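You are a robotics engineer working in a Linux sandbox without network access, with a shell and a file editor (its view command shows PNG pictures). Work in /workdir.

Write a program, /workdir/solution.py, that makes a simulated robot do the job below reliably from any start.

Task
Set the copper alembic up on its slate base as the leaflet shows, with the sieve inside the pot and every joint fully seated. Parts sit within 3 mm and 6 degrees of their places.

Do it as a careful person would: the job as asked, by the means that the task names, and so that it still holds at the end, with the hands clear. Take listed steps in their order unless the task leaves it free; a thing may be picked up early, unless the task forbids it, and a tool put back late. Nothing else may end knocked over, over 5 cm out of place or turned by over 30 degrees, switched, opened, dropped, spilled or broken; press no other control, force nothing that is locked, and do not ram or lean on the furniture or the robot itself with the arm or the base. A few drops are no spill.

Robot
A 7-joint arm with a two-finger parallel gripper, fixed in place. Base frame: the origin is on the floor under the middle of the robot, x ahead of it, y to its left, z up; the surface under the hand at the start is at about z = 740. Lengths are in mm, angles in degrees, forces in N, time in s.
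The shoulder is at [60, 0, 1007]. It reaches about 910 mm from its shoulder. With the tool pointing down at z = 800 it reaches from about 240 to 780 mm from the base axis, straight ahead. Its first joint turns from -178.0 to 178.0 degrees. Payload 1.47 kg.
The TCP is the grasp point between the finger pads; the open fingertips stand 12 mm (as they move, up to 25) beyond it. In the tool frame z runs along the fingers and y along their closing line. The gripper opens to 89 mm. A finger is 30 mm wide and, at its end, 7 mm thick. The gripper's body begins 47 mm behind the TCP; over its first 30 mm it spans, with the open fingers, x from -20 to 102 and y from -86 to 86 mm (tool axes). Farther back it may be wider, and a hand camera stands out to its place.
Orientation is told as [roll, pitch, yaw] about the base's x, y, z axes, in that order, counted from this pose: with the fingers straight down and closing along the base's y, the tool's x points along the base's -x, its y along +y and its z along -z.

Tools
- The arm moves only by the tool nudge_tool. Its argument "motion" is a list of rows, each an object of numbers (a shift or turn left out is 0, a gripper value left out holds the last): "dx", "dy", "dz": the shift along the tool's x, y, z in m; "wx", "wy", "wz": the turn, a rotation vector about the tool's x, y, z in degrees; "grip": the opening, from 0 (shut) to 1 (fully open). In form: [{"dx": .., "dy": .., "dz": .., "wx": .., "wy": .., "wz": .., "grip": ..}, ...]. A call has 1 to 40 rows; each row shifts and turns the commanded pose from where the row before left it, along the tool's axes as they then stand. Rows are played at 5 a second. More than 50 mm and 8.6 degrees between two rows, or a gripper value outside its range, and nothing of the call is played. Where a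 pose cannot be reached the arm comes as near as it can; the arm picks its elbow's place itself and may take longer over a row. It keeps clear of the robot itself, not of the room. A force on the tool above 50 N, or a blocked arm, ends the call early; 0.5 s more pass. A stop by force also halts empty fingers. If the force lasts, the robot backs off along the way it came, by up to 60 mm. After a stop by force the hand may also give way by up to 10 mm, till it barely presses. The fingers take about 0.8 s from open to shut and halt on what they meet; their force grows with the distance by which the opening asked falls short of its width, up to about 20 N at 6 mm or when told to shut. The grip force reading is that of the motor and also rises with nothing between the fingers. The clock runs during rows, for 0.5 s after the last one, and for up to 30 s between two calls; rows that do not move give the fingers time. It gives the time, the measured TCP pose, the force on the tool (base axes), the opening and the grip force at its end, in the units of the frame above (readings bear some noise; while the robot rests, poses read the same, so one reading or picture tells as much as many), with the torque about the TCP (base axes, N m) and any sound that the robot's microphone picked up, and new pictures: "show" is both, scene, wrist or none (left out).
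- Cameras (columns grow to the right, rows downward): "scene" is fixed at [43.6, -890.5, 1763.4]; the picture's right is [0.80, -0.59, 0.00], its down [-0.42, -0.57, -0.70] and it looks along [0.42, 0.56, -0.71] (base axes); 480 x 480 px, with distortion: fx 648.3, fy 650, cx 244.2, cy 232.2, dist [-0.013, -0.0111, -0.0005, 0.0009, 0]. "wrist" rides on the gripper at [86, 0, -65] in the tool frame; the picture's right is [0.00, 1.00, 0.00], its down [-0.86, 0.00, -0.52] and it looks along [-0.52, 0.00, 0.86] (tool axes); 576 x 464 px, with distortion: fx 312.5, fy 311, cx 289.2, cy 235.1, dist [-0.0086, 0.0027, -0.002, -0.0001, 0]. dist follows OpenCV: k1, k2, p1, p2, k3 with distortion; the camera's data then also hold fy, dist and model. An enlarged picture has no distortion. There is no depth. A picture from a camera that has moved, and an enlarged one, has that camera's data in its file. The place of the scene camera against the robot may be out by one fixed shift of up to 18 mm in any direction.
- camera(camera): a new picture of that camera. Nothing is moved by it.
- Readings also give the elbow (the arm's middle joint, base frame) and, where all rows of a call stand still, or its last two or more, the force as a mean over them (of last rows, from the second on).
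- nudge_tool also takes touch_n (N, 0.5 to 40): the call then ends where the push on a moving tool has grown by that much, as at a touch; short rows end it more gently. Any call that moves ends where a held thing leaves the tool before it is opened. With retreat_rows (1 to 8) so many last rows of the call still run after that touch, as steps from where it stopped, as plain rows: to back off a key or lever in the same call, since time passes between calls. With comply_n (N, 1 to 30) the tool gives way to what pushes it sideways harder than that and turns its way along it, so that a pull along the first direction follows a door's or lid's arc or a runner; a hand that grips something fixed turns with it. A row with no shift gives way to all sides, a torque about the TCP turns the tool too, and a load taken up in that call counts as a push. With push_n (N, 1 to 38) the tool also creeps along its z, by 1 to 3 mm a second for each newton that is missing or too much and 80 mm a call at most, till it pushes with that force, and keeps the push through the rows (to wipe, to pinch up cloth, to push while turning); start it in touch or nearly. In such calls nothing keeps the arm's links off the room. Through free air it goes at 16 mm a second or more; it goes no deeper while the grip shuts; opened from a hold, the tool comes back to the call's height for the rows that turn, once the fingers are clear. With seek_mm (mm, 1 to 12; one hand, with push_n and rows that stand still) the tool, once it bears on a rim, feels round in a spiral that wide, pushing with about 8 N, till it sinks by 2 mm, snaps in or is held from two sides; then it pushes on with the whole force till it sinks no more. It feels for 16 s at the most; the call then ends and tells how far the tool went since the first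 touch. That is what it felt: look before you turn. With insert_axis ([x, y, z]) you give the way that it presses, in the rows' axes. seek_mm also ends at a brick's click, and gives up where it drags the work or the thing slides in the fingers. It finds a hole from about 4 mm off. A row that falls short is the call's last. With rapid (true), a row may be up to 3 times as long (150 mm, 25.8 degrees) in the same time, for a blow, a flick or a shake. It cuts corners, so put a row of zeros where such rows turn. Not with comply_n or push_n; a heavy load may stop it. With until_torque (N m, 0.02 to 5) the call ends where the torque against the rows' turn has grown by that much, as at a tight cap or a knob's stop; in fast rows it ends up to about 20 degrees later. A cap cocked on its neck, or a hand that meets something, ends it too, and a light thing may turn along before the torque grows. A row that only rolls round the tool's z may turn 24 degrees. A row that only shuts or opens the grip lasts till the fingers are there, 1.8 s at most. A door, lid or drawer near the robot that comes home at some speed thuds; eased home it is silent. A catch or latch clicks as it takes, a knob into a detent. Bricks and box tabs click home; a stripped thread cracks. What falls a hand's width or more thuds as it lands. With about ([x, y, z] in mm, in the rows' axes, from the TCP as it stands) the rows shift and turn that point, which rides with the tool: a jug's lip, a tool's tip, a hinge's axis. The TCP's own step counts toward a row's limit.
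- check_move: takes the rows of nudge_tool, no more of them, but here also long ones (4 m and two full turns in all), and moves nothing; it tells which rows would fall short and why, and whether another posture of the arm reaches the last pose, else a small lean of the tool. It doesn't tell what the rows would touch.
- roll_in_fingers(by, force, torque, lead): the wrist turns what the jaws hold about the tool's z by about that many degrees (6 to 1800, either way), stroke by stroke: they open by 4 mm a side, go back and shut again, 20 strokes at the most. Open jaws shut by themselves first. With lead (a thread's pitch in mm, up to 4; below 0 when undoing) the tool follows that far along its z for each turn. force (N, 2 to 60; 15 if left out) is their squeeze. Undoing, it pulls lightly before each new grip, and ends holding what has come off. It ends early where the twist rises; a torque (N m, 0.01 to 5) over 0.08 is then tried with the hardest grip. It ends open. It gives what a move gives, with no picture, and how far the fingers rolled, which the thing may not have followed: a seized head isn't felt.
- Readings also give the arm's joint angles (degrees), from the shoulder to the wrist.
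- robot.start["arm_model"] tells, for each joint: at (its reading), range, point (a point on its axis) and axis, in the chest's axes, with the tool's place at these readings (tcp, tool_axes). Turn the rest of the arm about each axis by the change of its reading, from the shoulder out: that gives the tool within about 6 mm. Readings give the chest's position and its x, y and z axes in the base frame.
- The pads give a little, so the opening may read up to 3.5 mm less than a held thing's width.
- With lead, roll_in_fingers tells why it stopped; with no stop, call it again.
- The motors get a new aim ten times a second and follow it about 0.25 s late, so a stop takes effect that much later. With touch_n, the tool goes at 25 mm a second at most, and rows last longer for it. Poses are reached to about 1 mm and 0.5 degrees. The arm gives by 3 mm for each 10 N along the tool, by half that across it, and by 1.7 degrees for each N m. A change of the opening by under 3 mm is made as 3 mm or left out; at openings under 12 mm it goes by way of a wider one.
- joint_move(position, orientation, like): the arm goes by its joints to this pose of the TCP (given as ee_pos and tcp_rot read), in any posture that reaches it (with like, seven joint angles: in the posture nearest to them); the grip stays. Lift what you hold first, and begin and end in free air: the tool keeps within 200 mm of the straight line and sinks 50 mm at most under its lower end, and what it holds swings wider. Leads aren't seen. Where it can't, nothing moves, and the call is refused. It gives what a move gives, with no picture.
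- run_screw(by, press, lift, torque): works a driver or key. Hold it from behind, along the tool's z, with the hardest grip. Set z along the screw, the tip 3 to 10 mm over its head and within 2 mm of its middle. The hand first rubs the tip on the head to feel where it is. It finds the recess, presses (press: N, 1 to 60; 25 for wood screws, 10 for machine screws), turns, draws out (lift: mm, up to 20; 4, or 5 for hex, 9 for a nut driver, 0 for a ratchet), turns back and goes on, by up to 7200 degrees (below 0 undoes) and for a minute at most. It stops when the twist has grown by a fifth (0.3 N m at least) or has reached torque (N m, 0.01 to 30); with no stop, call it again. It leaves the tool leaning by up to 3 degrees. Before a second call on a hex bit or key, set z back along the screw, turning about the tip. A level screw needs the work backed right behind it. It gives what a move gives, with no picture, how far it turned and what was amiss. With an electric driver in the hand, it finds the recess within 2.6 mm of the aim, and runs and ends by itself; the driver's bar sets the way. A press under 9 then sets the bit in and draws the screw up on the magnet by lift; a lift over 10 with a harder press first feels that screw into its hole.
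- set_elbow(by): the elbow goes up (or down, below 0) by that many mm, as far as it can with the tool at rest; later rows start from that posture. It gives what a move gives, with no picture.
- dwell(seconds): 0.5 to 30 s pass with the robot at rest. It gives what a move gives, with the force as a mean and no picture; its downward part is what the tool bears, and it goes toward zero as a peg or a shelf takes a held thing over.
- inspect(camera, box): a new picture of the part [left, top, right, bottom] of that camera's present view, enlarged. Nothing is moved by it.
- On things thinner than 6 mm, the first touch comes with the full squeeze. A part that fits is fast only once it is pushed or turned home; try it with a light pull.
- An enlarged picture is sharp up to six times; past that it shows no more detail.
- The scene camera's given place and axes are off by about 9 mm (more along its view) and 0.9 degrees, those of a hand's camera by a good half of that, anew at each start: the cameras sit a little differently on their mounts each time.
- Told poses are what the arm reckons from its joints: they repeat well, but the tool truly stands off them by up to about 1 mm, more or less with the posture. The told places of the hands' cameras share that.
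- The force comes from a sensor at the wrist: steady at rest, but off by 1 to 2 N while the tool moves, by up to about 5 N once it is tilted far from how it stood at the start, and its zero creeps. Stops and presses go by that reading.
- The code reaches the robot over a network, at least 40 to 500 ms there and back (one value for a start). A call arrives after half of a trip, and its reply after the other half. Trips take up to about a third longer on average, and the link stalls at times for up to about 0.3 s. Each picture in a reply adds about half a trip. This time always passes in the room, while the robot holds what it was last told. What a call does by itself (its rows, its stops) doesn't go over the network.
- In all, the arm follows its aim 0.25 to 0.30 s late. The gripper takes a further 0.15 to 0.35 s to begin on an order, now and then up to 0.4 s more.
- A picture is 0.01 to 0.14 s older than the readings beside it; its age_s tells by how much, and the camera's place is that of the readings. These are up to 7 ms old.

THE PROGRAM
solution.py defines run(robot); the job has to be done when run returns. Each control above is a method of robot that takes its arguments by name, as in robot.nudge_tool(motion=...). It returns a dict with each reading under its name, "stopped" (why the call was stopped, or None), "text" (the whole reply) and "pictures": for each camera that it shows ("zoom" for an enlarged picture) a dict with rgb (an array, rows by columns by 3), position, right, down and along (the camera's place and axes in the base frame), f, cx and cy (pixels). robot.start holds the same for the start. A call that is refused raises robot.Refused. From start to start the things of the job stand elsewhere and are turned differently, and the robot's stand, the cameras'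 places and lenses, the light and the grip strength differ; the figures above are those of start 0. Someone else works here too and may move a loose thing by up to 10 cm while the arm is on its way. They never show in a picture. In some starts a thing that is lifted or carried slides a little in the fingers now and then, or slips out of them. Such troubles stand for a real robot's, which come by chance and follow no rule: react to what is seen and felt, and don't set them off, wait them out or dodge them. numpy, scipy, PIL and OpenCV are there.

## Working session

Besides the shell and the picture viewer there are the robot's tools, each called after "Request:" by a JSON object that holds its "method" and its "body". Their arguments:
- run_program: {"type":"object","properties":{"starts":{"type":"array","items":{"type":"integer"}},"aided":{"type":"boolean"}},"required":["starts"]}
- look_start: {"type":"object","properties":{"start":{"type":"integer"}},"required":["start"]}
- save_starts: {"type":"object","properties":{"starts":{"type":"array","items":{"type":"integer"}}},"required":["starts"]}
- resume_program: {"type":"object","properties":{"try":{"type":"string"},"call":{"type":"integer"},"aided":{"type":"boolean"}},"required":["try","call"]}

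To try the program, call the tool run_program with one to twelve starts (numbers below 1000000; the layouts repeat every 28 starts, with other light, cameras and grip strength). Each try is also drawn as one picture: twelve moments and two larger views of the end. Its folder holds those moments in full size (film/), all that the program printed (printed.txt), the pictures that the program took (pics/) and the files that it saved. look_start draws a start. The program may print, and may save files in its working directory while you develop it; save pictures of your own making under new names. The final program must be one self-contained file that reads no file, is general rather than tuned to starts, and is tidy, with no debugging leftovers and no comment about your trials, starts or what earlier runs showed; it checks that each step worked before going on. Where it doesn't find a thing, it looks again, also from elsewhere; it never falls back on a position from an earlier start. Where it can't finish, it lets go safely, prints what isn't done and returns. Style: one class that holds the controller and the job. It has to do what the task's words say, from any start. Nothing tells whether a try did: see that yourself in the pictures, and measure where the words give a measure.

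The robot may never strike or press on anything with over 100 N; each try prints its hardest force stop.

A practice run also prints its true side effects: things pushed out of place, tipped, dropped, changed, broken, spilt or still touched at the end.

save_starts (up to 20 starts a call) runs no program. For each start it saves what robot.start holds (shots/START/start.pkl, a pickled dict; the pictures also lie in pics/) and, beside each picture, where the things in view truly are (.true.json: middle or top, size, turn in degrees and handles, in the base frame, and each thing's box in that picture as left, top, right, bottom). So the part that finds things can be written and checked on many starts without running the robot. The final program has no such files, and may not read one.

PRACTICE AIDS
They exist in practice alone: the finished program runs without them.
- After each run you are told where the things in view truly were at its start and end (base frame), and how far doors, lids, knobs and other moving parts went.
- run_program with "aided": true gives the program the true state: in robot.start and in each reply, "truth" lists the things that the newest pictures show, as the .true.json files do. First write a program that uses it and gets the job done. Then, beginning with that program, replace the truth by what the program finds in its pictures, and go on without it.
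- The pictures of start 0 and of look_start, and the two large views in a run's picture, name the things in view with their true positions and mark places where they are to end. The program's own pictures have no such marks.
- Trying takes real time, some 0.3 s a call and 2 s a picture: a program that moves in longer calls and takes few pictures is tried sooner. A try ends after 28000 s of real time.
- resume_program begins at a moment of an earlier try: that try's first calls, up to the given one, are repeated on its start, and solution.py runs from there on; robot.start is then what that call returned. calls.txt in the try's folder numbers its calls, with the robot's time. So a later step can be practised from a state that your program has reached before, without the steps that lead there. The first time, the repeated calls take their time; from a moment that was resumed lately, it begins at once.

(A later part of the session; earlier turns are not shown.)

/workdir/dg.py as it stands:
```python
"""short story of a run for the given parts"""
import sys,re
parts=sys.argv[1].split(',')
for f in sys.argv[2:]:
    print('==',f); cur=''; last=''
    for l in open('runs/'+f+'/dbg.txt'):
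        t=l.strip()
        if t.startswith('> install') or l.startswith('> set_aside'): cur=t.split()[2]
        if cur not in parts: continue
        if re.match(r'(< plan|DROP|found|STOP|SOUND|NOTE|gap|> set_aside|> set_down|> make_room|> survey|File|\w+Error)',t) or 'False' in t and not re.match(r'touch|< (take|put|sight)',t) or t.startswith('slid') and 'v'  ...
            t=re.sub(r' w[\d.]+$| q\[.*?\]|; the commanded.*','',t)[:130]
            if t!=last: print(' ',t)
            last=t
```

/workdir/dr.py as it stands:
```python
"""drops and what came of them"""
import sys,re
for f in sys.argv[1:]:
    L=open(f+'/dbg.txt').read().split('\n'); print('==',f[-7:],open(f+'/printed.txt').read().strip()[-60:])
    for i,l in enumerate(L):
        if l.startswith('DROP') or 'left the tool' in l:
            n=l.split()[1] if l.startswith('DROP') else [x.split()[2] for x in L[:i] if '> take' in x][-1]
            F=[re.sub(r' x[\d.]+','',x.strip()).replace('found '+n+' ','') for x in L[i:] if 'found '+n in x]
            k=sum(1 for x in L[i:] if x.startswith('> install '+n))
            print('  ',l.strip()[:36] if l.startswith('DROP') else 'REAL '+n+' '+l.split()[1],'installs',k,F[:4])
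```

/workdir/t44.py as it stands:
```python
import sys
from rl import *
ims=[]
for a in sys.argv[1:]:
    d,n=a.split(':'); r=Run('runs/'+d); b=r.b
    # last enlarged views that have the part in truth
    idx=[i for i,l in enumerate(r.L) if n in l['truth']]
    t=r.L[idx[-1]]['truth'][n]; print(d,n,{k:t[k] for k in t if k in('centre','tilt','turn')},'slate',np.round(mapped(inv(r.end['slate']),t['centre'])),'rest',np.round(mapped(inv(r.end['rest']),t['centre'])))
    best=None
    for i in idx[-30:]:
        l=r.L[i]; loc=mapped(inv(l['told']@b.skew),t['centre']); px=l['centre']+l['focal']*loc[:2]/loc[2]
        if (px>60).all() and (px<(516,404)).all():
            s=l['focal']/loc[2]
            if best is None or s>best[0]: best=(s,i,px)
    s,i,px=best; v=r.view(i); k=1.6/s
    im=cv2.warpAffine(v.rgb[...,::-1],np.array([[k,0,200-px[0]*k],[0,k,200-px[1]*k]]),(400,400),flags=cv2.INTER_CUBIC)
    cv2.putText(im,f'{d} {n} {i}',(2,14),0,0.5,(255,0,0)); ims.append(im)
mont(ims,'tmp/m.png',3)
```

Request:
{"method": "run_program", "body": {"starts": [84,85,86,87,88,89,90,91,92,93,94,95], "aided": true}}

```text
start 84: the program ran to its end; ended at 1742 s after 764 calls; force stops 0; side effects: none; picture: runs/028_start84/film.png
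truly, at the start (base frame, mm): spirit burner middle [546.0, 139.0, 758.0], turned 98.0 degrees; glass receiver middle [436.0, -247.0, 760.0], turned -80.0 degrees; black stove middle [470.0, -88.0, 766.0], turned 48.0 degrees; brass stand middle [709.0, 189.0, 773.0], turned -179.0 degrees; copper pot middle [476.0, 32.0, 774.0], turned 13.0 degrees; plant sieve middle [474.0, -182.0, 756.0], turned -2.0 degrees; copper column middle [610.0, 46.0, 763.0], turned -31.0 degrees; onion dome middle [711.0, 38.0, 769.0], turned 137.0 degrees; cooling bucket middle [479.0, -516.0, 776.0], turned -83.0 degrees; cooling coil middle [475.0, -460.0, 763.0], turned 43.0 degrees; swan neck middle [665.0, -440.0, 803.0], turned -90.0 degrees; dial thermometer middle [710.0, -502.0, 757.0], turned -35.0 degrees
truly, at the end (base frame, mm): spirit burner middle [611.0, -125.0, 772.0], turned 68.0 degrees; glass receiver middle [610.0, -255.0, 774.0], turned -65.0 degrees; black stove middle [609.0, -126.0, 780.0], turned 47.0 degrees; brass stand middle [610.0, -255.0, 787.0], turned 136.0 degrees; copper pot middle [609.0, -126.0, 833.0], turned -2.0 degrees; copper column middle [610.0, -125.0, 880.0], turned -46.0 degrees; onion dome middle [609.0, -125.0, 922.0], turned 115.0 degrees; cooling bucket middle [610.0, -255.0, 849.0], turned -53.0 degrees; cooling coil middle [610.0, -255.0, 853.0], turned -13.0 degrees; swan neck middle [610.0, -190.0, 941.0], turned -90.0 degrees; dial thermometer middle [610.0, -125.0, 982.0], turned -4.0 degrees; slate alembic base middle [610.0, -190.0, 751.0], turned -90.0 degrees; alembic leaflet middle [884.0, -175.0, 873.0], turned -94.0 degrees
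The alembic is set up.

start 85: the program ran to its end; ended at 2262 s after 928 calls; force stops 0; side effects: none; picture: runs/028_start85/film.png
truly, at the start (base frame, mm): spirit burner middle [336.0, 598.0, 758.0], turned 142.0 degrees; glass receiver middle [541.0, 145.0, 760.0], turned -153.0 degrees; black stove middle [554.0, 463.0, 766.0], turned 22.0 degrees; brass stand middle [200.0, 557.0, 773.0], turned -135.0 degrees; copper pot middle [274.0, 384.0, 774.0], turned 129.0 degrees; plant sieve middle [383.0, 460.0, 756.0], turned -90.0 degrees; copper column middle [376.0, 285.0, 763.0], turned 75.0 degrees; onion dome middle [312.0, 506.0, 769.0], turned 57.0 degrees; cooling bucket middle [594.0, 67.0, 776.0], turned 121.0 degrees; cooling coil middle [699.0, 82.0, 763.0], turned 41.0 degrees; swan neck middle [746.0, 194.0, 803.0], turned -45.0 degrees; dial thermometer middle [841.0, 224.0, 757.0], turned 14.0 degrees; slate alembic base middle [530.0, 332.0, 751.0], turned -45.0 degrees
truly, at the end (base frame, mm): spirit burner middle [485.0, 378.0, 772.0], turned 112.0 degrees; glass receiver middle [577.0, 287.0, 774.0], turned -138.0 degrees; black stove middle [484.0, 378.0, 780.0], turned 107.0 degrees; brass stand middle [577.0, 286.0, 787.0], turned -179.0 degrees; copper pot middle [484.0, 379.0, 833.0], turned 114.0 degrees; copper column middle [485.0, 379.0, 880.0], turned 75.0 degrees; onion dome middle [485.0, 379.0, 922.0], turned 28.0 degrees; cooling bucket middle [577.0, 286.0, 849.0], turned 136.0 degrees; cooling coil middle [576.0, 286.0, 853.0], turned 75.0 degrees; swan neck middle [531.0, 332.0, 941.0], turned -46.0 degrees; dial thermometer middle [485.0, 378.0, 982.0], turned -18.0 degrees; slate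 alembic base middle [530.0, 332.0, 751.0], turned -45.0 degrees; alembic leaflet middle [707.0, 607.0, 873.0], turned -31.0 degrees
The alembic is set up.

start 86: the program ran to its end; ended at 3436 s after 1288 calls; force stops 0; side effects: al column on the floor; picture: runs/028_start86/film.png
truly, at the start (base frame, mm): spirit burner middle [289.0, 340.0, 758.0], turned 116.0 degrees; glass receiver middle [338.0, 239.0, 760.0], turned -143.0 degrees; black stove middle [527.0, 451.0, 766.0], turned 133.0 degrees; brass stand middle [179.0, 760.0, 773.0], turned 98.0 degrees; copper pot middle [151.0, 460.0, 774.0], turned 13.0 degrees; plant sieve middle [279.0, 503.0, 756.0], turned -140.0 degrees; copper column middle [365.0, 573.0, 763.0], turned -163.0 degrees; onion dome middle [216.0, 580.0, 769.0], turned 101.0 degrees; cooling bucket middle [522.0, 67.0, 776.0], turned -7.0 degrees; cooling coil middle [680.0, 294.0, 763.0], turned -105.0 degrees; swan neck middle [640.0, 230.0, 803.0], turned -45.0 degrees; dial thermometer middle [503.0, 165.0, 757.0], turned 171.0 degrees; blue capped bottle middle [-3.0, 597.0, 777.0], turned -45.0 degrees; pink capped bottle middle [42.0, 642.0, 777.0], turned -45.0 degrees; slate alembic base middle [424.0, 368.0, 751.0], turned -45.0 degrees; orange capped bottle middle [-48.0, 641.0, 777.0], turned -45.0 degrees
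truly, at the end (base frame, mm): spirit burner middle [379.0, 413.0, 772.0], turned 115.0 degrees; glass receiver middle [471.0, 322.0, 774.0], turned -148.0 degrees; black stove middle [379.0, 414.0, 780.0], turned 133.0 degrees; brass stand middle [471.0, 321.0, 787.0], turned 83.0 degrees; copper pot middle [379.0, 413.0, 833.0], turned -18.0 degrees; plant sieve middle [379.0, 414.0, 868.0], turned 175.0 degrees; onion dome middle [216.0, 580.0, 769.0], turned 101.0 degrees; cooling bucket middle [471.0, 322.0, 849.0], turned 23.0 degrees; cooling coil middle [470.0, 322.0, 853.0], turned -155.0 degrees; swan neck middle [640.0, 230.0, 803.0], turned -45.0 degrees; dial thermometer middle [503.0, 165.0, 757.0], turned 171.0 degrees; slate alembic base middle [424.0, 368.0, 751.0], turned -45.0 degrees; alembic leaflet middle [596.0, 646.0, 873.0], turned -45.0 degrees
Not set up: column, dome, neck, thermometer

start 87: the program ran to its end; ended at 1786 s after 785 calls; force stops 0; side effects: none; picture: runs/028_start87/film.png
truly, at the start (base frame, mm): spirit burner middle [272.0, 349.0, 758.0], turned 162.0 degrees; glass receiver middle [534.0, 407.0, 760.0], turned 65.0 degrees; black stove middle [257.0, 625.0, 766.0], turned 88.0 degrees; brass stand middle [292.0, 774.0, 773.0], turned 142.0 degrees; copper pot middle [126.0, 518.0, 774.0], turned -56.0 degrees; plant sieve middle [401.0, 192.0, 756.0], turned -129.0 degrees; copper column middle [329.0, 500.0, 763.0], turned -135.0 degrees; onion dome middle [449.0, 544.0, 769.0], turned 137.0 degrees; cooling bucket middle [574.0, 74.0, 776.0], turned 136.0 degrees; cooling coil middle [492.0, 150.0, 763.0], turned 173.0 degrees; swan neck middle [640.0, 230.0, 803.0], turned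 -45.0 degrees; dial thermometer middle [496.0, 454.0, 757.0], turned -17.0 degrees; slate alembic base middle [424.0, 368.0, 751.0], turned -45.0 degrees
truly, at the end (base frame, mm): spirit burner middle [378.0, 414.0, 772.0], turned 162.0 degrees; glass receiver middle [471.0, 322.0, 774.0], turned 67.0 degrees; black stove middle [379.0, 414.0, 780.0], turned 58.0 degrees; brass stand middle [471.0, 322.0, 787.0], turned 141.0 degrees; copper pot middle [379.0, 414.0, 833.0], turned -86.0 degrees; copper column middle [379.0, 413.0, 880.0], turned -149.0 degrees; onion dome middle [379.0, 413.0, 922.0], turned 137.0 degrees; cooling bucket middle [471.0, 322.0, 849.0], turned 166.0 degrees; cooling coil middle [471.0, 322.0, 853.0], turned -50.0 degrees; swan neck middle [425.0, 367.0, 941.0], turned -45.0 degrees; dial thermometer middle [380.0, 413.0, 982.0], turned 4.0 degrees; slate alembic base middle [424.0, 368.0, 751.0], turned -45.0 degrees; alembic leaflet middle [634.0, 566.0, 873.0], turned -45.0 degrees
The alembic is set up.

start 88: the program ran to its end; ended at 2429 s after 1036 calls; force stops 0; side effects: none; picture: runs/028_start88/film.png
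truly, at the start (base frame, mm): spirit burner middle [656.0, 286.0, 758.0], turned -147.0 degrees; glass receiver middle [370.0, -242.0, 760.0], turned -74.0 degrees; black stove middle [633.0, -97.0, 766.0], turned 147.0 degrees; brass stand middle [491.0, 273.0, 773.0], turned -117.0 degrees; copper pot middle [501.0, 126.0, 774.0], turned -85.0 degrees; plant sieve middle [390.0, -85.0, 756.0], turned 101.0 degrees; copper column middle [380.0, 143.0, 763.0], turned -4.0 degrees; onion dome middle [385.0, 61.0, 769.0], turned 174.0 degrees; cooling bucket middle [389.0, -364.0, 776.0], turned -141.0 degrees; cooling coil middle [650.0, -316.0, 763.0], turned 9.0 degrees; swan neck middle [565.0, -340.0, 803.0], turned -90.0 degrees; dial thermometer middle [395.0, -179.0, 757.0], turned 43.0 degrees; pink capped bottle middle [434.0, 374.0, 777.0], turned -90.0 degrees; blue capped bottle middle [370.0, 374.0, 777.0], turned -90.0 degrees; coffee bean jar middle [515.0, 400.0, 760.0], turned -90.0 degrees; black capped bottle middle [434.0, 437.0, 777.0], turned -90.0 degrees
truly, at the end (base frame, mm): spirit burner middle [510.0, -25.0, 772.0], turned -176.0 degrees; glass receiver middle [510.0, -155.0, 774.0], turned -59.0 degrees; black stove middle [510.0, -25.0, 780.0], turned 162.0 degrees; brass stand middle [510.0, -155.0, 787.0], turned -177.0 degrees; copper pot middle [510.0, -24.0, 833.0], turned -100.0 degrees; copper column middle [510.0, -25.0, 880.0], turned -33.0 degrees; onion dome middle [510.0, -25.0, 922.0], turned 160.0 degrees; cooling bucket middle [510.0, -154.0, 849.0], turned -107.0 degrees; cooling coil middle [510.0, -154.0, 853.0], turned -61.0 degrees; swan neck middle [510.0, -89.0, 941.0], turned -90.0 degrees; dial thermometer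 middle [510.0, -24.0, 982.0], turned 87.0 degrees; slate alembic base middle [510.0, -90.0, 751.0], turned -90.0 degrees; alembic leaflet middle [827.0, -153.0, 873.0], turned -91.0 degrees
The alembic is set up.

start 89: the program ran to its end; ended at 1758 s after 814 calls; force stops 0; side effects: none; picture: runs/028_start89/film.png
truly, at the start (base frame, mm): spirit burner middle [177.0, 535.0, 758.0], turned 23.0 degrees; glass receiver middle [536.0, 100.0, 760.0], turned -43.0 degrees; black stove middle [393.0, 283.0, 766.0], turned -52.0 degrees; brass stand middle [375.0, 479.0, 773.0], turned 176.0 degrees; copper pot middle [269.0, 425.0, 774.0], turned 122.0 degrees; plant sieve middle [511.0, 502.0, 756.0], turned -166.0 degrees; copper column middle [449.0, 553.0, 763.0], turned 64.0 degrees; onion dome middle [335.0, 614.0, 769.0], turned 5.0 degrees; cooling bucket middle [453.0, 205.0, 776.0], turned -137.0 degrees; cooling coil middle [593.0, 128.0, 763.0], turned -136.0 degrees; swan neck middle [746.0, 194.0, 803.0], turned -45.0 degrees; dial thermometer middle [607.0, 15.0, 757.0], turned -167.0 degrees; slate alembic base middle [530.0, 332.0, 751.0], turned -45.0 degrees
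truly, at the end (base frame, mm): spirit burner middle [485.0, 378.0, 772.0], turned 68.0 degrees; glass receiver middle [577.0, 287.0, 774.0], turned -28.0 degrees; black stove middle [484.0, 379.0, 780.0], turned -52.0 degrees; brass stand middle [577.0, 286.0, 787.0], turned 146.0 degrees; copper pot middle [485.0, 379.0, 833.0], turned 92.0 degrees; copper column middle [485.0, 379.0, 880.0], turned 49.0 degrees; onion dome middle [485.0, 380.0, 922.0], turned -26.0 degrees; cooling bucket middle [577.0, 287.0, 849.0], turned -137.0 degrees; cooling coil middle [577.0, 287.0, 853.0], turned -161.0 degrees; swan neck middle [531.0, 333.0, 941.0], turned -45.0 degrees; dial thermometer middle [485.0, 379.0, 982.0], turned -4.0 degrees; slate alembic base middle [530.0, 332.0, 751.0], turned -45.0 degrees; alembic leaflet middle [820.0, 486.0, 873.0], turned -62.0 degrees
The alembic is set up.

start 90: the program ran to its end; ended at 2298 s after 958 calls; force stops 0; side effects: none; picture: runs/028_start90/film.png
truly, at the start (base frame, mm): spirit burner middle [397.0, 430.0, 758.0], turned 33.0 degrees; glass receiver middle [610.0, -48.0, 760.0], turned -121.0 degrees; black stove middle [320.0, 305.0, 766.0], turned -60.0 degrees; brass stand middle [279.0, 448.0, 773.0], turned -1.0 degrees; copper pot middle [276.0, 661.0, 774.0], turned -151.0 degrees; plant sieve middle [520.0, 437.0, 756.0], turned -164.0 degrees; copper column middle [648.0, 342.0, 763.0], turned 46.0 degrees; onion dome middle [188.0, 487.0, 769.0], turned 118.0 degrees; cooling bucket middle [663.0, 1.0, 776.0], turned -61.0 degrees; cooling coil middle [531.0, 34.0, 763.0], turned -3.0 degrees; swan neck middle [711.0, 159.0, 803.0], turned -45.0 degrees; dial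 thermometer middle [681.0, 272.0, 757.0], turned -87.0 degrees; slate alembic base middle [495.0, 297.0, 751.0], turned -45.0 degrees
truly, at the end (base frame, mm): spirit burner middle [394.0, 423.0, 754.0], turned 51.0 degrees; glass receiver middle [541.0, 252.0, 774.0], turned -91.0 degrees; black stove middle [320.0, 305.0, 766.0], turned -60.0 degrees; brass stand middle [279.0, 448.0, 773.0], turned -1.0 degrees; copper pot middle [276.0, 661.0, 774.0], turned -151.0 degrees; plant sieve middle [520.0, 437.0, 756.0], turned -164.0 degrees; copper column middle [648.0, 342.0, 763.0], turned 46.0 degrees; onion dome middle [188.0, 487.0, 769.0], turned 118.0 degrees; cooling bucket middle [663.0, 1.0, 776.0], turned -61.0 degrees; cooling coil middle [531.0, 34.0, 763.0], turned -3.0 degrees; swan neck middle [711.0, 159.0, 803.0], turned -45.0 degrees; dial thermometer middle [681.0, 272.0, 757.0], turned -87.0 degrees; slate alembic base middle [495.0, 297.0, 751.0], turned -45.0 degrees; alembic leaflet middle [720.0, 506.0, 873.0], turned -47.0 degrees
Not set up: burner, stove, stand, pot, bucket, sieve, coil, column, dome, neck, thermometer

start 91: the program ran to its end; ended at 3359 s after 1394 calls; force stops 0; side effects: al neck on the floor; picture: runs/028_start91/film.png
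truly, at the start (base frame, mm): spirit burner middle [54.0, 527.0, 758.0], turned -30.0 degrees; glass receiver middle [391.0, 232.0, 760.0], turned 111.0 degrees; black stove middle [142.0, 484.0, 766.0], turned 138.0 degrees; brass stand middle [453.0, 512.0, 773.0], turned 15.0 degrees; copper pot middle [199.0, 712.0, 774.0], turned -13.0 degrees; plant sieve middle [254.0, 378.0, 756.0], turned -52.0 degrees; copper column middle [103.0, 594.0, 763.0], turned 99.0 degrees; onion dome middle [240.0, 580.0, 769.0], turned 67.0 degrees; cooling bucket middle [698.0, 419.0, 776.0], turned -64.0 degrees; cooling coil middle [588.0, 199.0, 800.0], turned -45.0 degrees; swan neck middle [605.0, 265.0, 803.0], turned -45.0 degrees; dial thermometer middle [412.0, 154.0, 757.0], turned 4.0 degrees; blue capped bottle middle [-38.0, 632.0, 777.0], turned -45.0 degrees; pink capped bottle middle [7.0, 677.0, 777.0], turned -45.0 degrees; orange capped bottle middle [-83.0, 677.0, 777.0], turned -45.0 degrees; black capped bottle middle [-37.0, 722.0, 777.0], turned -45.0 degrees
truly, at the end (base frame, mm): spirit burner middle [343.0, 450.0, 772.0], turned -60.0 degrees; glass receiver middle [434.0, 357.0, 774.0], turned 126.0 degrees; black stove middle [343.0, 449.0, 780.0], turned 108.0 degrees; brass stand middle [435.0, 357.0, 787.0], turned 15.0 degrees; copper pot middle [343.0, 449.0, 833.0], turned -27.0 degrees; copper column middle [343.0, 450.0, 880.0], turned 66.0 degrees; onion dome middle [343.0, 450.0, 922.0], turned 52.0 degrees; cooling bucket middle [435.0, 357.0, 849.0], turned -49.0 degrees; cooling coil middle [435.0, 357.0, 853.0], turned -14.0 degrees; dial thermometer middle [412.0, 154.0, 757.0], turned 4.0 degrees; slate alembic base middle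 [389.0, 403.0, 751.0], turned -45.0 degrees; alembic leaflet middle [533.0, 693.0, 873.0], turned -44.0 degrees
Not set up: neck, thermometer

start 92: the program ran to its end; ended at 1749 s after 799 calls; force stops 0; side effects: none; picture: runs/028_start92/film.png
truly, at the start (base frame, mm): spirit burner middle [265.0, 323.0, 758.0], turned 168.0 degrees; glass receiver middle [523.0, 114.0, 760.0], turned 69.0 degrees; black stove middle [127.0, 444.0, 766.0], turned 129.0 degrees; brass stand middle [188.0, 714.0, 773.0], turned -160.0 degrees; copper pot middle [216.0, 502.0, 774.0], turned -114.0 degrees; plant sieve middle [538.0, 460.0, 756.0], turned -123.0 degrees; copper column middle [294.0, 610.0, 763.0], turned 15.0 degrees; onion dome middle [449.0, 559.0, 769.0], turned 152.0 degrees; cooling bucket middle [392.0, 180.0, 776.0], turned 107.0 degrees; cooling coil middle [657.0, 322.0, 763.0], turned -178.0 degrees; swan neck middle [640.0, 230.0, 803.0], turned -45.0 degrees; dial thermometer middle [727.0, 217.0, 757.0], turned 22.0 degrees; blue capped bottle middle [-3.0, 597.0, 777.0], turned -45.0 degrees; orange capped bottle middle [-48.0, 641.0, 777.0], turned -45.0 degrees; pink capped bottle middle [42.0, 642.0, 777.0], turned -45.0 degrees; black capped bottle middle [-2.0, 687.0, 777.0], turned -45.0 degrees
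truly, at the end (base frame, mm): spirit burner middle [378.0, 414.0, 772.0], turned 168.0 degrees; glass receiver middle [470.0, 322.0, 774.0], turned 96.0 degrees; black stove middle [378.0, 414.0, 780.0], turned 100.0 degrees; brass stand middle [470.0, 322.0, 787.0], turned -21.0 degrees; copper pot middle [379.0, 414.0, 833.0], turned -125.0 degrees; copper column middle [378.0, 414.0, 880.0], turned 0.0 degrees; onion dome middle [379.0, 413.0, 922.0], turned 152.0 degrees; cooling bucket middle [470.0, 322.0, 849.0], turned 122.0 degrees; cooling coil middle [469.0, 321.0, 853.0], turned -156.0 degrees; swan neck middle [424.0, 367.0, 941.0], turned -45.0 degrees; dial thermometer middle [379.0, 413.0, 982.0], turned -148.0 degrees; slate alembic base middle [424.0, 368.0, 751.0], turned -45.0 degrees; alembic leaflet middle [571.0, 661.0, 873.0], turned -45.0 degrees
The alembic is set up.

start 93: the program ran to its end; ended at 1983 s after 939 calls; force stops 0; side effects: none; picture: runs/028_start93/film.png
truly, at the start (base frame, mm): spirit burner middle [13.0, 582.0, 758.0], turned -93.0 degrees; glass receiver middle [437.0, 125.0, 760.0], turned -80.0 degrees; black stove middle [239.0, 298.0, 766.0], turned 126.0 degrees; brass stand middle [111.0, 629.0, 773.0], turned -159.0 degrees; copper pot middle [139.0, 517.0, 774.0], turned -37.0 degrees; plant sieve middle [527.0, 99.0, 756.0], turned 49.0 degrees; copper column middle [371.0, 505.0, 763.0], turned -148.0 degrees; onion dome middle [327.0, 590.0, 769.0], turned -135.0 degrees; cooling bucket middle [328.0, 221.0, 776.0], turned -56.0 degrees; cooling coil middle [589.0, 318.0, 763.0], turned -156.0 degrees; swan neck middle [569.0, 230.0, 803.0], turned -45.0 degrees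; dial thermometer middle [649.0, 232.0, 757.0], turned 168.0 degrees; blue capped bottle middle [-74.0, 597.0, 777.0], turned -45.0 degrees; pink capped bottle middle [-28.0, 642.0, 777.0], turned -45.0 degrees; orange capped bottle middle [-118.0, 641.0, 777.0], turned -45.0 degrees; black capped bottle middle [-73.0, 687.0, 777.0], turned -45.0 degrees
truly, at the end (base frame, mm): spirit burner middle [307.0, 414.0, 772.0], turned -119.0 degrees; glass receiver middle [399.0, 321.0, 774.0], turned -51.0 degrees; black stove middle [308.0, 414.0, 780.0], turned 122.0 degrees; brass stand middle [400.0, 322.0, 787.0], turned 156.0 degrees; copper pot middle [308.0, 414.0, 833.0], turned -48.0 degrees; copper column middle [308.0, 414.0, 880.0], turned -148.0 degrees; onion dome middle [309.0, 413.0, 922.0], turned -150.0 degrees; cooling bucket middle [400.0, 322.0, 849.0], turned -56.0 degrees; cooling coil middle [399.0, 321.0, 853.0], turned -158.0 degrees; swan neck middle [354.0, 368.0, 941.0], turned -45.0 degrees; dial thermometer middle [309.0, 413.0, 982.0], turned 161.0 degrees; slate alembic base middle [353.0, 368.0, 751.0], turned -45.0 degrees; alembic leaflet middle [557.0, 617.0, 873.0], turned -51.0 degrees
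The alembic is set up.

start 94: the program ran to its end; ended at 3031 s after 1220 calls; force stops 0; side effects: none; picture: runs/028_start94/film.png
truly, at the start (base frame, mm): spirit burner middle [292.0, 619.0, 758.0], turned -36.0 degrees; glass receiver middle [574.0, 129.0, 760.0], turned 143.0 degrees; black stove middle [401.0, 291.0, 766.0], turned 110.0 degrees; brass stand middle [221.0, 666.0, 773.0], turned -141.0 degrees; copper pot middle [312.0, 765.0, 774.0], turned -60.0 degrees; plant sieve middle [579.0, 39.0, 756.0], turned -2.0 degrees; copper column middle [278.0, 527.0, 763.0], turned 92.0 degrees; onion dome middle [417.0, 575.0, 769.0], turned 170.0 degrees; cooling bucket middle [510.0, 164.0, 776.0], turned 114.0 degrees; cooling coil middle [619.0, 54.0, 763.0], turned -25.0 degrees; swan neck middle [711.0, 230.0, 803.0], turned -45.0 degrees; dial thermometer middle [576.0, 433.0, 757.0], turned -153.0 degrees; blue capped bottle middle [68.0, 597.0, 777.0], turned -45.0 degrees; orange capped bottle middle [23.0, 641.0, 777.0], turned -45.0 degrees; pink capped bottle middle [113.0, 642.0, 777.0], turned -45.0 degrees; white capped bottle middle [-21.0, 686.0, 777.0], turned -45.0 degrees
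truly, at the end (base frame, mm): spirit burner middle [449.0, 414.0, 772.0], turned -51.0 degrees; glass receiver middle [541.0, 322.0, 774.0], turned 38.0 degrees; black stove middle [449.0, 414.0, 780.0], turned 125.0 degrees; brass stand middle [541.0, 322.0, 787.0], turned 172.0 degrees; copper pot middle [317.0, 766.0, 774.0], turned -59.0 degrees; plant sieve middle [579.0, 39.0, 756.0], turned -2.0 degrees; copper column middle [278.0, 527.0, 763.0], turned 92.0 degrees; onion dome middle [417.0, 575.0, 769.0], turned 170.0 degrees; cooling bucket middle [542.0, 322.0, 849.0], turned 129.0 degrees; cooling coil middle [619.0, 54.0, 763.0], turned -25.0 degrees; swan neck middle [711.0, 230.0, 803.0], turned -45.0 degrees; dial thermometer middle [576.0, 433.0, 757.0], turned -153.0 degrees; coffee bean jar middle [152.0, 718.0, 760.0], turned -45.0 degrees; stepped side panel middle [152.0, 831.0, 830.0], turned -45.0 degrees; pink capped bottle middle [113.0, 642.0, 777.0], turned -45.0 degrees; black capped bottle middle [68.0, 687.0, 777.0], turned -45.0 degrees
Not set up: pot, sieve, coil, column, dome, neck, thermometer

start 95: the program ran to its end; ended at 2639 s after 1148 calls; force stops 0; side effects: al coil on the floor; picture: runs/028_start95/film.png
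truly, at the start (base frame, mm): spirit burner middle [318.0, 410.0, 758.0], turned 77.0 degrees; glass receiver middle [635.0, 275.0, 760.0], turned 43.0 degrees; black stove middle [346.0, 227.0, 766.0], turned -136.0 degrees; brass stand middle [203.0, 452.0, 773.0], turned -90.0 degrees; copper pot middle [272.0, 329.0, 774.0], turned -43.0 degrees; plant sieve middle [674.0, -60.0, 756.0], turned -74.0 degrees; copper column middle [561.0, 333.0, 763.0], turned 9.0 degrees; onion dome middle [473.0, 415.0, 769.0], turned 102.0 degrees; cooling bucket middle [788.0, 104.0, 776.0], turned 64.0 degrees; cooling coil middle [565.0, -85.0, 763.0], turned 17.0 degrees; swan neck middle [711.0, 89.0, 803.0], turned -45.0 degrees; dial thermometer middle [516.0, 8.0, 757.0], turned -38.0 degrees; slate alembic base middle [495.0, 226.0, 751.0], turned -45.0 degrees; alembic leaflet middle [715.0, 452.0, 873.0], turned -38.0 degrees
truly, at the end (base frame, mm): spirit burner middle [449.0, 273.0, 772.0], turned 62.0 degrees; glass receiver middle [541.0, 181.0, 774.0], turned 27.0 degrees; black stove middle [450.0, 272.0, 780.0], turned -136.0 degrees; brass stand middle [541.0, 180.0, 787.0], turned 146.0 degrees; copper pot middle [450.0, 272.0, 833.0], turned -58.0 degrees; copper column middle [561.0, 333.0, 763.0], turned 9.0 degrees; onion dome middle [473.0, 415.0, 769.0], turned 102.0 degrees; cooling bucket middle [542.0, 180.0, 849.0], turned 64.0 degrees; swan neck middle [711.0, 89.0, 803.0], turned -45.0 degrees; dial thermometer middle [516.0, 8.0, 757.0], turned -38.0 degrees; slate alembic base middle [495.0, 226.0, 751.0], turned -45.0 degrees; alembic leaflet middle [715.0, 452.0, 873.0], turned -38.0 degrees
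Not set up: coil, column, dome, neck, thermometer
```

```bash
cd /workdir && python3 dr.py runs/028_start{84..95} | cut -c1-230
```

```text
== start84 The alembic is set up.
   DROP stove side 47 z 881 view 47 installs 1 ['e1 lean0/0 at [507.5, -114.1, 767.0]']
== start85 The alembic is set up.
   DROP stove side 4 z 850 view 47 installs 1 ['e1 lean71/71 at [504.1, 450.3, 776.2]']
   DROP bucket side 30 z 876 view 96 installs 1 ['e1 lean0/0 at [586.6, 96.1, 776.0]']
   DROP neck side 37 z 903 view 170 installs 1 ['e1 lean44/43 at [681.0, 257.4, 787.5]']
   DROP thermometer side 5 z 880 view 1 installs 1 ['e1 lean180/180 at [814.3, 275.1, 757.0]', 'e0 lean90/90 at [274.0, 412.6, 756.8]']
== start86 Not set up: column, dome, neck, thermometer
   DROP receiver side 45 z 847 view 38 installs 1 ['e0 lean0/0 at [364.1, 276.9, 760.0]']
   DROP sieve side 12 z 861 view 103 installs 1 ['e1 lean0/0 at [258.5, 530.9, 756.0]']
   REAL column 525 installs 9 []
== start87 The alembic is set up.
   DROP coil side 10 z 867 view 95 installs 1 ['e2 lean89/89 at [555.0, 153.3, 763.4]']
   DROP neck side 62 z 901 view 136 installs 1 ['e1 lean37/37 at [592.0, 231.0, 776.5]']
   DROP thermometer side 7 z 870 view 1 installs 1 ['e1 lean180/180 at [530.1, 496.4, 757.8]', 'e1 lean90/90 at [140.2, 477.0, 756.8]']
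== start88 The alembic is set up.
   DROP bucket side 19 z 882 view 65 installs 1 ['e1 lean0/0 at [398.9, -345.4, 776.0]']
   DROP coil side 28 z 871 view 107 installs 1 ['e1 lean91/90 at [710.8, -259.7, 763.7]', 'e1 lean90/90 at [489.0, 229.0, 763.8]']
   DROP neck side 47 z 936 view 165 installs 4 ['e2 lean98/97 at [608.4, -99.5, 749.1]', 'e1 lean97/97 at [429.3, 201.2, 749.1]', 'e1 lean6/6 at [561.3, -342.6, 810.3]']
   DROP thermometer side 8 z 870 view 2 installs 1 ['e1 lean0/0 at [400.3, -173.6, 757.0]']
== start89 The alembic is set up.
   DROP neck side 58 z 917 view 120 installs 2 ['e1 lean98/97 at [626.6, 403.6, 749.1]']
   DROP thermometer side 35 z 867 view  installs 2 ['e1 lean180/180 at [644.7, 23.2, 758.3]', 'e2 lean90/90 at [277.7, 418.6, 758.5]', 'e1 lean90/90 at [278.3, 417.8, 757.2]']
== start90 d, pot, bucket, sieve, coil, column, dome, neck, thermometer
   DROP burner side 43 z 853 view 31 installs 9 ['e106 lean112/131 at [452.7, 335.2, 759.2] NOTE wrong']
== start91 Not set up: neck, thermometer
   DROP column side 36 z 841 view 101 installs 1 ['e0 lean0/0 at [133.3, 569.3, 763.0]']
   DROP neck side 38 z 902 view 134 installs 9 ['e1 lean81/80 at [542.9, 297.6, 772.5]', 'e1 lean97/97 at [192.9, 546.3, 748.9]']
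== start92 The alembic is set up.
   DROP stand side 47 z 889 view 67 installs 1 ['e0 lean90/90 at [183.1, 622.9, 767.7]']
   DROP thermometer side 11 z 846 view  installs 2 ['e1 lean90/90 at [705.0, 239.2, 756.8]', 'e0 lean90/90 at [140.9, 485.8, 757.6]', 'e1 lean90/90 at [141.5, 485.3, 757.0]']
== start93 The alembic is set up.
   DROP burner side 41 z 843 view 38 installs 1 ['e1 lean0/0 at [67.5, 566.5, 757.0]']
   DROP stove side 35 z 866 view 60 installs 1 ['e0 lean0/0 at [267.9, 317.1, 766.6]']
   DROP pot side 28 z 889 view 102 installs 1 ['e1 lean0/0 at [162.4, 501.4, 774.0]']
   DROP thermometer side 16 z 872 view  installs 2 ['e1 lean180/180 at [674.5, 178.7, 758.0]', 'e1 lean90/90 at [56.8, 491.8, 756.8]', 'e1 lean179/180 at [59.6, 589.5, 758.5]', 'e2 lean90/90 at [54.3, 498.4, 757.7]']
== start94 ot set up: pot, sieve, coil, column, dome, neck, thermometer
   DROP receiver side 42 z 852 view 42 installs 1 ['e0 lean96/93 at [587.8, 187.3, 755.2]']
   DROP stand side 12 z 876 view 83 installs 2 ['e1 lean0/0 at [230.1, 657.0, 773.0]', 'e1 lean0/0 at [168.8, 614.5, 773.8]']
   DROP pot side 11 z 878 view 129 installs 9 ['e3 lean176/0 at [317.3, 757.1, 775.5]', 'e3 lean176/0 at [317.4, 757.3, 775.5]', 'e2 lean176/0 at [318.4, 756.7, 775.5]', 'e3 lean176/0 at [319.3, 756.4, 775.5]']
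== start95 Not set up: coil, column, dome, neck, thermometer
   DROP stand side 7 z 870 view 56 installs 1 ['e1 lean90/90 at [162.5, 509.8, 767.7]', 'e1 lean90/90 at [232.2, 473.6, 767.5]']
   DROP coil side 9 z 866 view 124 installs 9 []
```

```bash
cd /workdir && python3 dg.py burner 028_start90 | head -40; python3 dg.py pot 028_start94 | head -40
```

```text
== 028_start90
  < plan burner w34 lean0 set0 r30 c0
  DROP burner side 43 z 853 view 31
  > survey  call 127 t 268
  > survey  call 239 t 507
  > survey  call 312 t 693
  > survey  call 387 t 883
  > survey  call 454 t 1029
  > survey  call 530 t 1236
  > survey  call 599 t 1398
  > survey  call 667 t 1567
  found burner e106 lean112/131 at [452.7, 335.2, 759.2] NOTE wrong
  < plan burner None
  > set_aside burner call 720 t 1691
  < plan burner None
  < plan burner w34 lean3 set115 r36 c61
  > survey  call 761 t 1800
  > survey  call 836 t 1995
  > survey  call 910 t 2187
== 028_start94
  < plan pot w48.5 lean24 set24 r55 c10
  DROP pot side 11 z 878 view 129
  found pot e3 lean176/0 at [317.3, 757.1, 775.5]
  > set_aside pot call 561 t 1383
  < plan pot None
  < plan pot w82.0 lean28 set156 r62 c16
  < sharpen pot False
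  found pot e3 lean176/0 at [317.4, 757.3, 775.5]
  < plan pot None
  > set_aside pot call 608 t 1513
  < plan pot None
  < plan pot w82.0 lean28 set156 r62 c15
  found pot e2 lean176/0 at [318.4, 756.7, 775.5]
  > set_aside pot call 664 t 1638
  < plan pot None
  < plan pot w82.0 lean28 set156 r64 c15
  < sharpen pot False
  found pot e3 lean176/0 at [319.3, 756.4, 775.5]
  < plan pot None
  > set_aside pot call 711 t 1767
  < plan pot None
  < plan pot w82.0 lean40 set144 r49 c21
  found pot e3 lean176/0 at [318.4, 757.3, 775.5]
  > set_aside pot call 764 t 1888
  < plan pot None
  < plan pot w82.0 lean28 set156 r63 c15
  < sharpen pot False
  found pot e3 lean176/0 at [319.1, 756.8, 775.5]
  < plan pot None
  > set_aside pot call 811 t 2017
  < plan pot None
  < plan pot w82.0 lean39 set144 r65 c23
  found pot e3 lean176/0 at [319.4, 757.9, 775.5]
  < plan pot None
  > set_aside pot call 867 t 2165
  < plan pot None
  < plan pot w82.0 lean38 set144 r75 c24
  found pot e2 lean176/0 at [319.8, 759.6, 775.5]
  < plan pot None
```

```bash
cd /workdir && grep -n -B12 -A6 "left the tool" runs/028_start86/dbg.txt | cut -c1-190; echo; python3 dg.py neck 028_start91 | head -30; grep -E "doubt pot" runs/028_start94/dbg.txt | head -5;  grep -E "doubt burner" runs/028_start90/dbg.txt | head -12
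```

```text
253-< hemmed_in  [] w88.9
254-> install column call 502 t 1093
255-   joint_move 504 like [75.5, 25.5, -3.1, 66.5, -24.7, 89.4, 93.3] got [73.7, 25.1, -0.5, 67.0, -25.7, 89.3, 93.7]
256-  < plan column w48.5 lean0 set0 r56 c0 q[62.0, 47.0, -0.0, 79.0, -0.0, 54.0, 92.0] w88.9
257-  > take column call 506 t 1103
258-       fit column [132] u0.51 d [0.3, -0.9, 0.0] [0.0, 0.0, -0.0] err [-0.7, -0.6, 0.0] tilt 0.0/0
259-       fit column [133] u0.55 d [-0.8, 0.8, -0.5] [-0.3, -0.4, -0.0] err [-1.5, 0.2, -0.5] tilt 0.5/0
260-       fit column [134] u0.59 d [-1.0, 0.6, -0.3] [-0.3, -0.5, 0.0] err [-1.7, 0.0, -0.3] tilt 0.5/0
261-      grip bias [-0.7, 0.3, 0.1] [-0.2, 0.6, 0.0] w47.9 True
262-  < take column True w47.9
263-  > put column call 523 t 1132
264-      slid [-0.0, 0.0, -0.0] [-0.0, 0.0, -0.0] view 136 true [0.0, -0.1, 0.3] err [-0.7, 0.4, 0.3] tilt 0.4/0
265:   STOP 525 nudge_tool stopped in row 8: the held thing left the tool; the commanded pose is now the measured one F [-0.3, -0.1, 0.3] w 36.4
266-        < travel  False w0.0
267-      < look_closely pot False w0.0
268-    < sight_bearers column False w0.0
269-  < put column False w0.0
270-  > recover column call 526 t 1139
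271-   NOTE moved column call 527 [323.0, -350.0, 30.0] -> [1222.0, -1437.0, 24.0] tilt 90

== 028_start91
  < plan neck w10 lean0 set0 r55 c3
  DROP neck side 38 z 902 view 134
  found neck e1 lean81/80 at [542.9, 297.6, 772.5]
  < plan neck None
  > set_aside neck call 576 t 1212
  < plan neck None
  < plan neck w10 lean39 set101 r9 c92
  NOTE moved neck call 587 [544.0, 298.0, 773.0] -> [547.0, 300.0, 773.0] tilt 80
  NOTE refused joint_move 595 it found no way there; nothing moved now [77.0, 39.7, 33.6, 128.6, -113.6, 105.3, -81.8] like [117.7, 
  < swing  False
  gap -5.6 drift [0.2, -0.4] call 600
  < insert  False
  NOTE refused joint_move 605 it found no way there; nothing moved now [77.5, 39.6, 34.4, 128.5, -110.8, 105.3, -82.0] like [118.7, 
  < swing  False
  gap -5.1 drift [-0.2, 0.4] call 611
  < insert  False
  NOTE refused joint_move 616 it found no way there; nothing moved now [77.0, 40.0, 34.9, 129.2, -111.9, 106.4, -82.6] like [118.9, 
  < swing  False
  gap -5.5 drift [0.5, -0.4] call 621
  < insert  False
  NOTE refused joint_move 626 it found no way there; nothing moved now [75.8, 38.2, 36.1, 128.9, -109.7, 103.5, -84.4] like [117.9, 
  < swing  False
  gap -6.2 drift [-0.6, -0.9] call 631
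  < insert  False
  NOTE refused joint_move 636 it found no way there; nothing moved now [75.1, 37.2, 36.9, 128.6, -108.1, 101.8, -86.5] like [117.3, 
  < swing  False
  gap -5.7 drift [1.2, -1.0] call 641
  < insert  False
  NOTE refused joint_move 646 it found no way there; nothing moved now [74.4, 36.3, 37.5, 128.5, -106.9, 100.2, -88.4] like [116.8, 
        doubt pot -> m0.33 c0.69 lean0 err [0.6, -1.0, 0.0] tilt 0.0/0
        doubt pot -> m0.33 c0.70 lean0 err [0.8, -0.8, 0.0] tilt 0.0/0
          doubt pot -> m0.32 c0.69 lean0 err [0.3, -0.7, 0.0] tilt 0.0/0
        doubt pot -> m0.32 c0.70 lean0 err [0.5, -0.6, 0.0] tilt 0.0/0
          doubt pot -> m0.34 c0.68 lean0 err [0.8, -0.9, 0.0] tilt 0.0/0
        doubt burner -> m0.00 c0.60 lean0 err [54.9, -80.2, 17.0] tilt 0.0/131
          doubt burner -> m0.00 c0.60 lean0 err [54.7, -80.4, 17.0] tilt 0.0/131
      doubt burner -> m0.00 c0.60 lean0 err [55.0, -80.4, 17.0] tilt 0.0/131
        doubt burner -> m0.00 c0.60 lean0 err [55.0, -80.3, 17.0] tilt 0.0/131
      doubt burner -> m0.00 c0.60 lean0 err [54.8, -80.6, 17.0] tilt 0.0/131
        doubt burner -> m0.00 c0.60 lean0 err [55.1, -80.1, 17.0] tilt 0.0/131
      doubt burner -> m0.00 c0.60 lean0 err [54.7, -80.3, 17.0] tilt 0.0/131
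      doubt burner -> m0.00 c0.60 lean0 err [54.9, -80.3, 17.0] tilt 0.0/131
        doubt burner -> m0.00 c0.60 lean0 err [54.3, -78.9, 17.0] tilt 0.0/131
      doubt burner -> m0.00 c0.60 lean0 err [55.8, -81.6, 17.0] tilt 0.0/131
      doubt burner -> m0.00 c0.60 lean0 err [55.6, -81.6, 17.0] tilt 0.0/131
      doubt burner -> m0.00 c0.60 lean0 err [54.2, -79.1, 17.0] tilt 0.0/131
```

```bash
cd /workdir && export OMP_NUM_THREADS=1 && python3 t44.py 028_start90:burner 028_start94:pot && python3 t53.py 028_start94:pot 028_start90:burner
```

```text
028_start90 burner {'centre': [394.0, 423.0, 754.0], 'tilt': 131} slate [-161.   18.   14.] rest [-411.   27.   14.]
028_start94 pot {'centre': [317.0, 766.0, 774.0], 'tilt': 0} slate [-408.  156.   34.] rest [-657.  168.   34.]
028_start94:pot 133 tilt 0 ['#1 c0.70 u0.50 e2'] | top c0.60/u0.00/d373/l0 c0.70/u0.50/d0/l0
028_start94:pot 144 tilt 0 ['#1 c0.69 u0.50 e2'] | top c0.60/u0.00/d373/l0 c0.69/u0.50/d0/l0
028_start94:pot 158 tilt 0 ['#1 c0.70 u0.51 e1'] | top c0.60/u0.00/d372/l0 c0.70/u0.51/d0/l0
028_start94:pot 169 tilt 0 ['#1 c0.70 u0.51 e1'] | top c0.60/u0.00/d372/l0 c0.70/u0.51/d0/l0
028_start94:pot 183 tilt 0 ['#1 c0.69 u0.48 e1'] | top c0.60/u0.00/d373/l0 c0.69/u0.48/d0/l0 c0.32/u0.08/d206/l0
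028_start94:pot 194 tilt 0 ['#1 c0.69 u0.51 e2'] | top c0.60/u0.00/d373/l0 c0.69/u0.51/d0/l0
028_start94:pot 208 tilt 0 ['#1 c0.69 u0.52 e2'] | top c0.60/u0.00/d373/l0 c0.69/u0.52/d0/l0 c0.30/u0.08/d190/l0
028_start94:pot 222 tilt 0 ['#1 c0.68 u0.48 e1'] | top c0.60/u0.00/d374/l0 c0.68/u0.48/d0/l0 c0.33/u0.07/d206/l0 c0.32/u0.09/d187/l0 c0.30/u0.08/d229/l0
028_start94:pot 236 tilt 0 ['#1 c0.68 u0.50 e1'] | top c0.60/u0.00/d378/l0 c0.68/u0.50/d0/l0 c0.31/u0.06/d208/l0 c0.31/u0.07/d195/l0 c0.31/u0.08/d185/l0
028_start94:pot 250 tilt 0 ['#1 c0.67 u0.51 e2'] | top c0.60/u0.00/d379/l0 c0.67/u0.51/d3/l0 c0.34/u0.08/d204/l0 c0.34/u0.10/d212/l0 c0.34/u0.06/d185/l0
028_start94:pot 264 tilt 0 ['#1 c0.66 u0.53 e2'] | top c0.60/u0.00/d379/l0 c0.66/u0.53/d3/l0 c0.32/u0.10/d204/l0 c0.32/u0.07/d190/l0 c0.30/u0.05/d198/l0
028_start94:pot 278 tilt 0 ['#1 c0.69 u0.51 e1'] | top c0.60/u0.00/d380/l0 c0.69/u0.51/d0/l0
028_start94:pot 292 tilt 0 ['#1 c0.70 u0.49 e1'] | top c0.60/u0.00/d382/l0 c0.70/u0.49/d3/l0 c0.35/u0.09/d204/l0 c0.32/u0.09/d219/l0 c0.31/u0.11/d225/l0
028_start90:burner 31 tilt 131 [] | top c0.42/u0.17/d226/l90 c0.40/u0.07/d222/l90 c0.40/u0.24/d4/l90 c0.36/u0.08/d233/l90 c0.31/u0.09/d212/l90
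028_start90:burner 62 tilt 131 [] | top c0.41/u0.24/d223/l90 c0.40/u0.11/d231/l90 c0.38/u0.09/d216/l90 c0.32/u0.05/d202/l90 c0.31/u0.17/d102/l90
```

View /workdir/tmp/m.png

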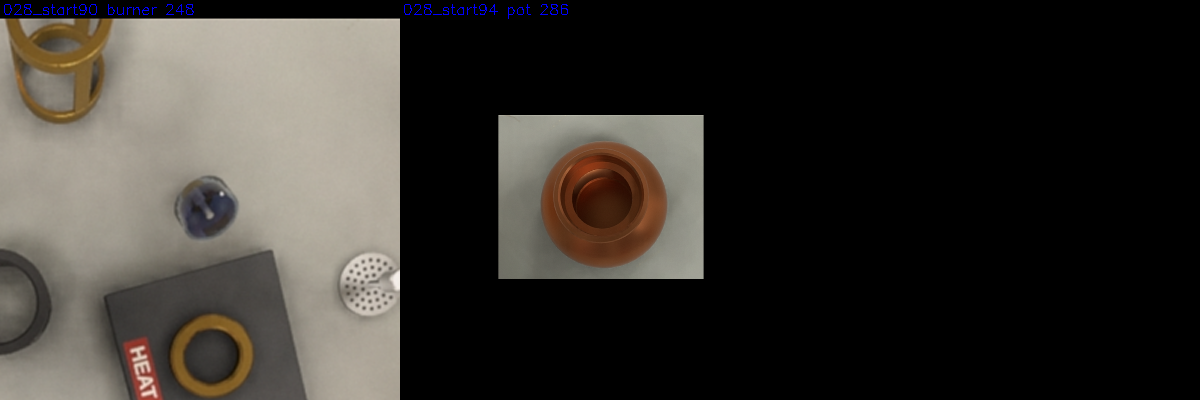

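```bash
cd /workdir && awk '/> set_aside neck call 576/{f=1} f' runs/028_start91/dbg.txt | grep -vE "refused|swing|hemmed|joint_move|short" | cut -c1-170 | sed -n 1,75p
```

```text
  > set_aside neck call 576 t 1212
    < plan neck None w88.9
    < plan neck None w88.9
    < plan neck w10 lean39 set101 r9 c92 q[10.0, 51.0, 6.0, 71.0, 23.0, 85.0, -163.0] w88.9
    > take neck call 576 t 1212
         fit neck [145] u0.54 d [0.6, -0.4, -0.0] [0.0, 0.0, 0.0] err [-0.4, -0.8, -0.5] tilt 80.7/80
         fit neck [146] u0.63 d [0.3, 0.0, -0.1] [0.1, 0.4, -0.1] err [-0.1, -0.8, -0.6] tilt 80.4/80
         fit neck [147] u0.59 d [0.5, -0.3, 0.1] [0.2, 0.1, -0.2] err [0.1, -1.1, -0.4] tilt 80.7/80
   NOTE moved neck call 587 [544.0, 298.0, 773.0] -> [547.0, 300.0, 773.0] tilt 80
        grip bias [0.4, 0.5, 0.1] [-0.0, 0.1, -0.1] w10.1 True
    < take neck True w10.1
    > put neck call 590 t 1267
        slid [-4.1, 2.1, -0.8] [-1.9, -2.1, 4.2] view 149 true [-1.0, -0.2, 0.3] err [0.4, -0.8, -0.6] tilt 80.8/80
          slid [-1.3, -0.0, 0.1] [-0.0, -0.0, 0.0] view 150 true [-3.6, -1.0, 1.5] err [-0.6, -1.0, -0.2] tilt 90.0/91
          gap -5.6 drift [0.2, -0.4] call 600
      < insert  False w10.1
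        slid [-3.8, 0.0, 8.6] [0.0, -1.9, 0.0] view 151 true [-5.6, -3.1, 3.2] err [3.9, 4.9, -1.0] tilt 89.6/91
          slid [-0.7, 0.5, 1.2] [-0.1, 1.0, 1.4] view 152 true [-5.1, -2.4, 3.3] err [4.5, 6.1, -0.3] tilt 91.2/91
          gap -5.1 drift [-0.2, 0.4] call 611
      < insert  False w10.1
        slid [0.0, -0.0, -0.0] [-0.0, 0.0, 0.0] view 153 true [-7.2, -3.0, 3.5] err [5.1, 4.7, -1.8] tilt 90.0/90
          slid [-0.6, -0.2, -0.1] [0.7, -1.3, 0.1] view 154 true [-6.7, -2.8, 3.4] err [4.7, 5.4, -1.0] tilt 89.8/90
          gap -5.5 drift [0.5, -0.4] call 621
      < insert  False w10.1
        slid [-0.7, -0.4, 0.7] [1.0, -1.4, 0.0] view 155 true [-7.3, -2.6, 4.2] err [4.7, 5.1, -0.5] tilt 89.7/91
          slid [0.0, 0.0, -0.0] [0.0, 0.0, 0.0] view 156 true [-7.2, -2.9, 3.9] err [5.0, 5.4, -0.9] tilt 89.9/91
          gap -6.2 drift [-0.6, -0.9] call 631
      < insert  False w10.1
        slid [-1.5, -0.6, 0.8] [1.2, -1.3, 1.0] view 157 true [-8.3, -3.6, 4.8] err [4.7, 5.6, -0.7] tilt 90.4/91
          slid [0.0, 0.0, 0.0] [0.0, -0.0, 0.0] view 158 true [-8.8, -4.0, 4.8] err [4.8, 5.4, -1.5] tilt 89.8/91
          gap -5.7 drift [1.2, -1.0] call 641
      < insert  False w10.1
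        slid [-1.1, -0.7, 1.1] [1.1, -0.9, 1.4] view 159 true [-10.2, -4.9, 6.4] err [4.5, 5.0, -1.8] tilt 91.2/91
          slid [0.4, 0.3, -0.7] [-0.0, -0.0, 0.0] view 160 true [-9.5, -3.9, 5.5] err [4.8, 4.9, -1.3] tilt 90.2/90
          gap -4.9 drift [0.5, -0.5] call 651
           fit neck [161] u0.06 d [0.1, 0.5, 0.0] [0.0, -0.0, -0.5] err [89.8, 50.5, 15.5] tilt 90.0/109
        < sharpen neck False w88.9
      < let_go neck False w88.9
    < put neck False w88.9
    > recover neck call 657 t 1410
   NOTE moved neck call 658 [87.0, 507.0, 779.0] -> [67.0, 504.0, 817.0] tilt 107
      > check_towers  call 660 t 1417
   NOTE moved neck call 661 [67.0, 504.0, 817.0] -> [193.0, 547.0, 749.0] tilt 97
           home dome [162, 163] u0.51 d [-0.3, 0.2, 0.0] err [-0.3, 0.5, 0.3] tilt 0.0/0
           home coil [164, 165] u0.54 d [0.3, 0.4, -0.0] err [0.1, -0.0, -0.0] tilt 0.0/0
      < check_towers  None w88.9
      > look_again  call 677 t 1470
        > settle_doubt  call 689 t 1492
          doubt neck -> m0.50 c0.87 lean97 err [-0.1, -0.7, -0.1] tilt 97.1/97
         found neck e1 lean97/97 at [192.9, 546.3, 748.9] 
      < look_again  None w88.9
  < set_aside neck True w88.9
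< install neck None w88.9
> install neck call 695 t 1515
  < plan neck None w88.9
  > set_aside neck call 698 t 1523
    < plan neck None w88.9
    < plan neck None w88.9
    < plan neck None w88.9
    < plan neck w10 lean34 set91 r24 c43 q[96.0, 37.0, -7.0, 102.0, -34.0, 58.0, -49.0] w88.9
    > take neck call 698 t 1523
         fit neck [173] u0.73 d [-1.7, 0.6, -0.0] [-0.0, 0.0, -0.2] err [-1.8, -0.0, -0.1] tilt 97.1/97
         fit neck [174] u0.64 d [2.9, -0.5, -1.7] [-0.7, -0.2, 0.0] err [1.2, -0.5, -1.8] tilt 96.6/97
         fit neck [175] u0.60 d [2.2, -0.5, -0.9] [-0.6, 0.1, 0.2] err [0.4, -0.5, -1.0] tilt 96.5/97
        grip bias [1.3, -0.3, -0.1] [-0.1, 0.1, -0.9] w10.1 True
    < take neck True w10.1
    > put neck call 714 t 1568
        slid [-2.1, 0.1, 2.3] [0.4, -0.3, -1.2] view 177 true [0.8, -0.6, 0.4] err [1.7, -0.1, -0.1] tilt 96.2/96
          slid [0.7, -0.0, -0.7] [-0.0, 0.6, -0.0] view 178 true [2.8, 0.2, 1.8] err [-0.9, -1.0, -2.5] tilt 90.2/91
          gap -5.4 drift [-0.5, -0.3] call 724
      < insert  False w10.1
        slid [0.3, 0.4, 0.3] [-1.5, 1.1, -1.7] view 179 true [4.1, 0.6, 0.8] err [-0.0, -0.4, -3.6] tilt 91.7/93
          slid [1.1, -0.0, -1.0] [0.0, 0.2, -0.0] view 180 true [3.5, 0.4, 1.0] err [-0.8, -1.0, -1.7] tilt 90.2/91
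          gap -6.0 drift [-0.3, 0.7] call 734
      < insert  False w10.1
```

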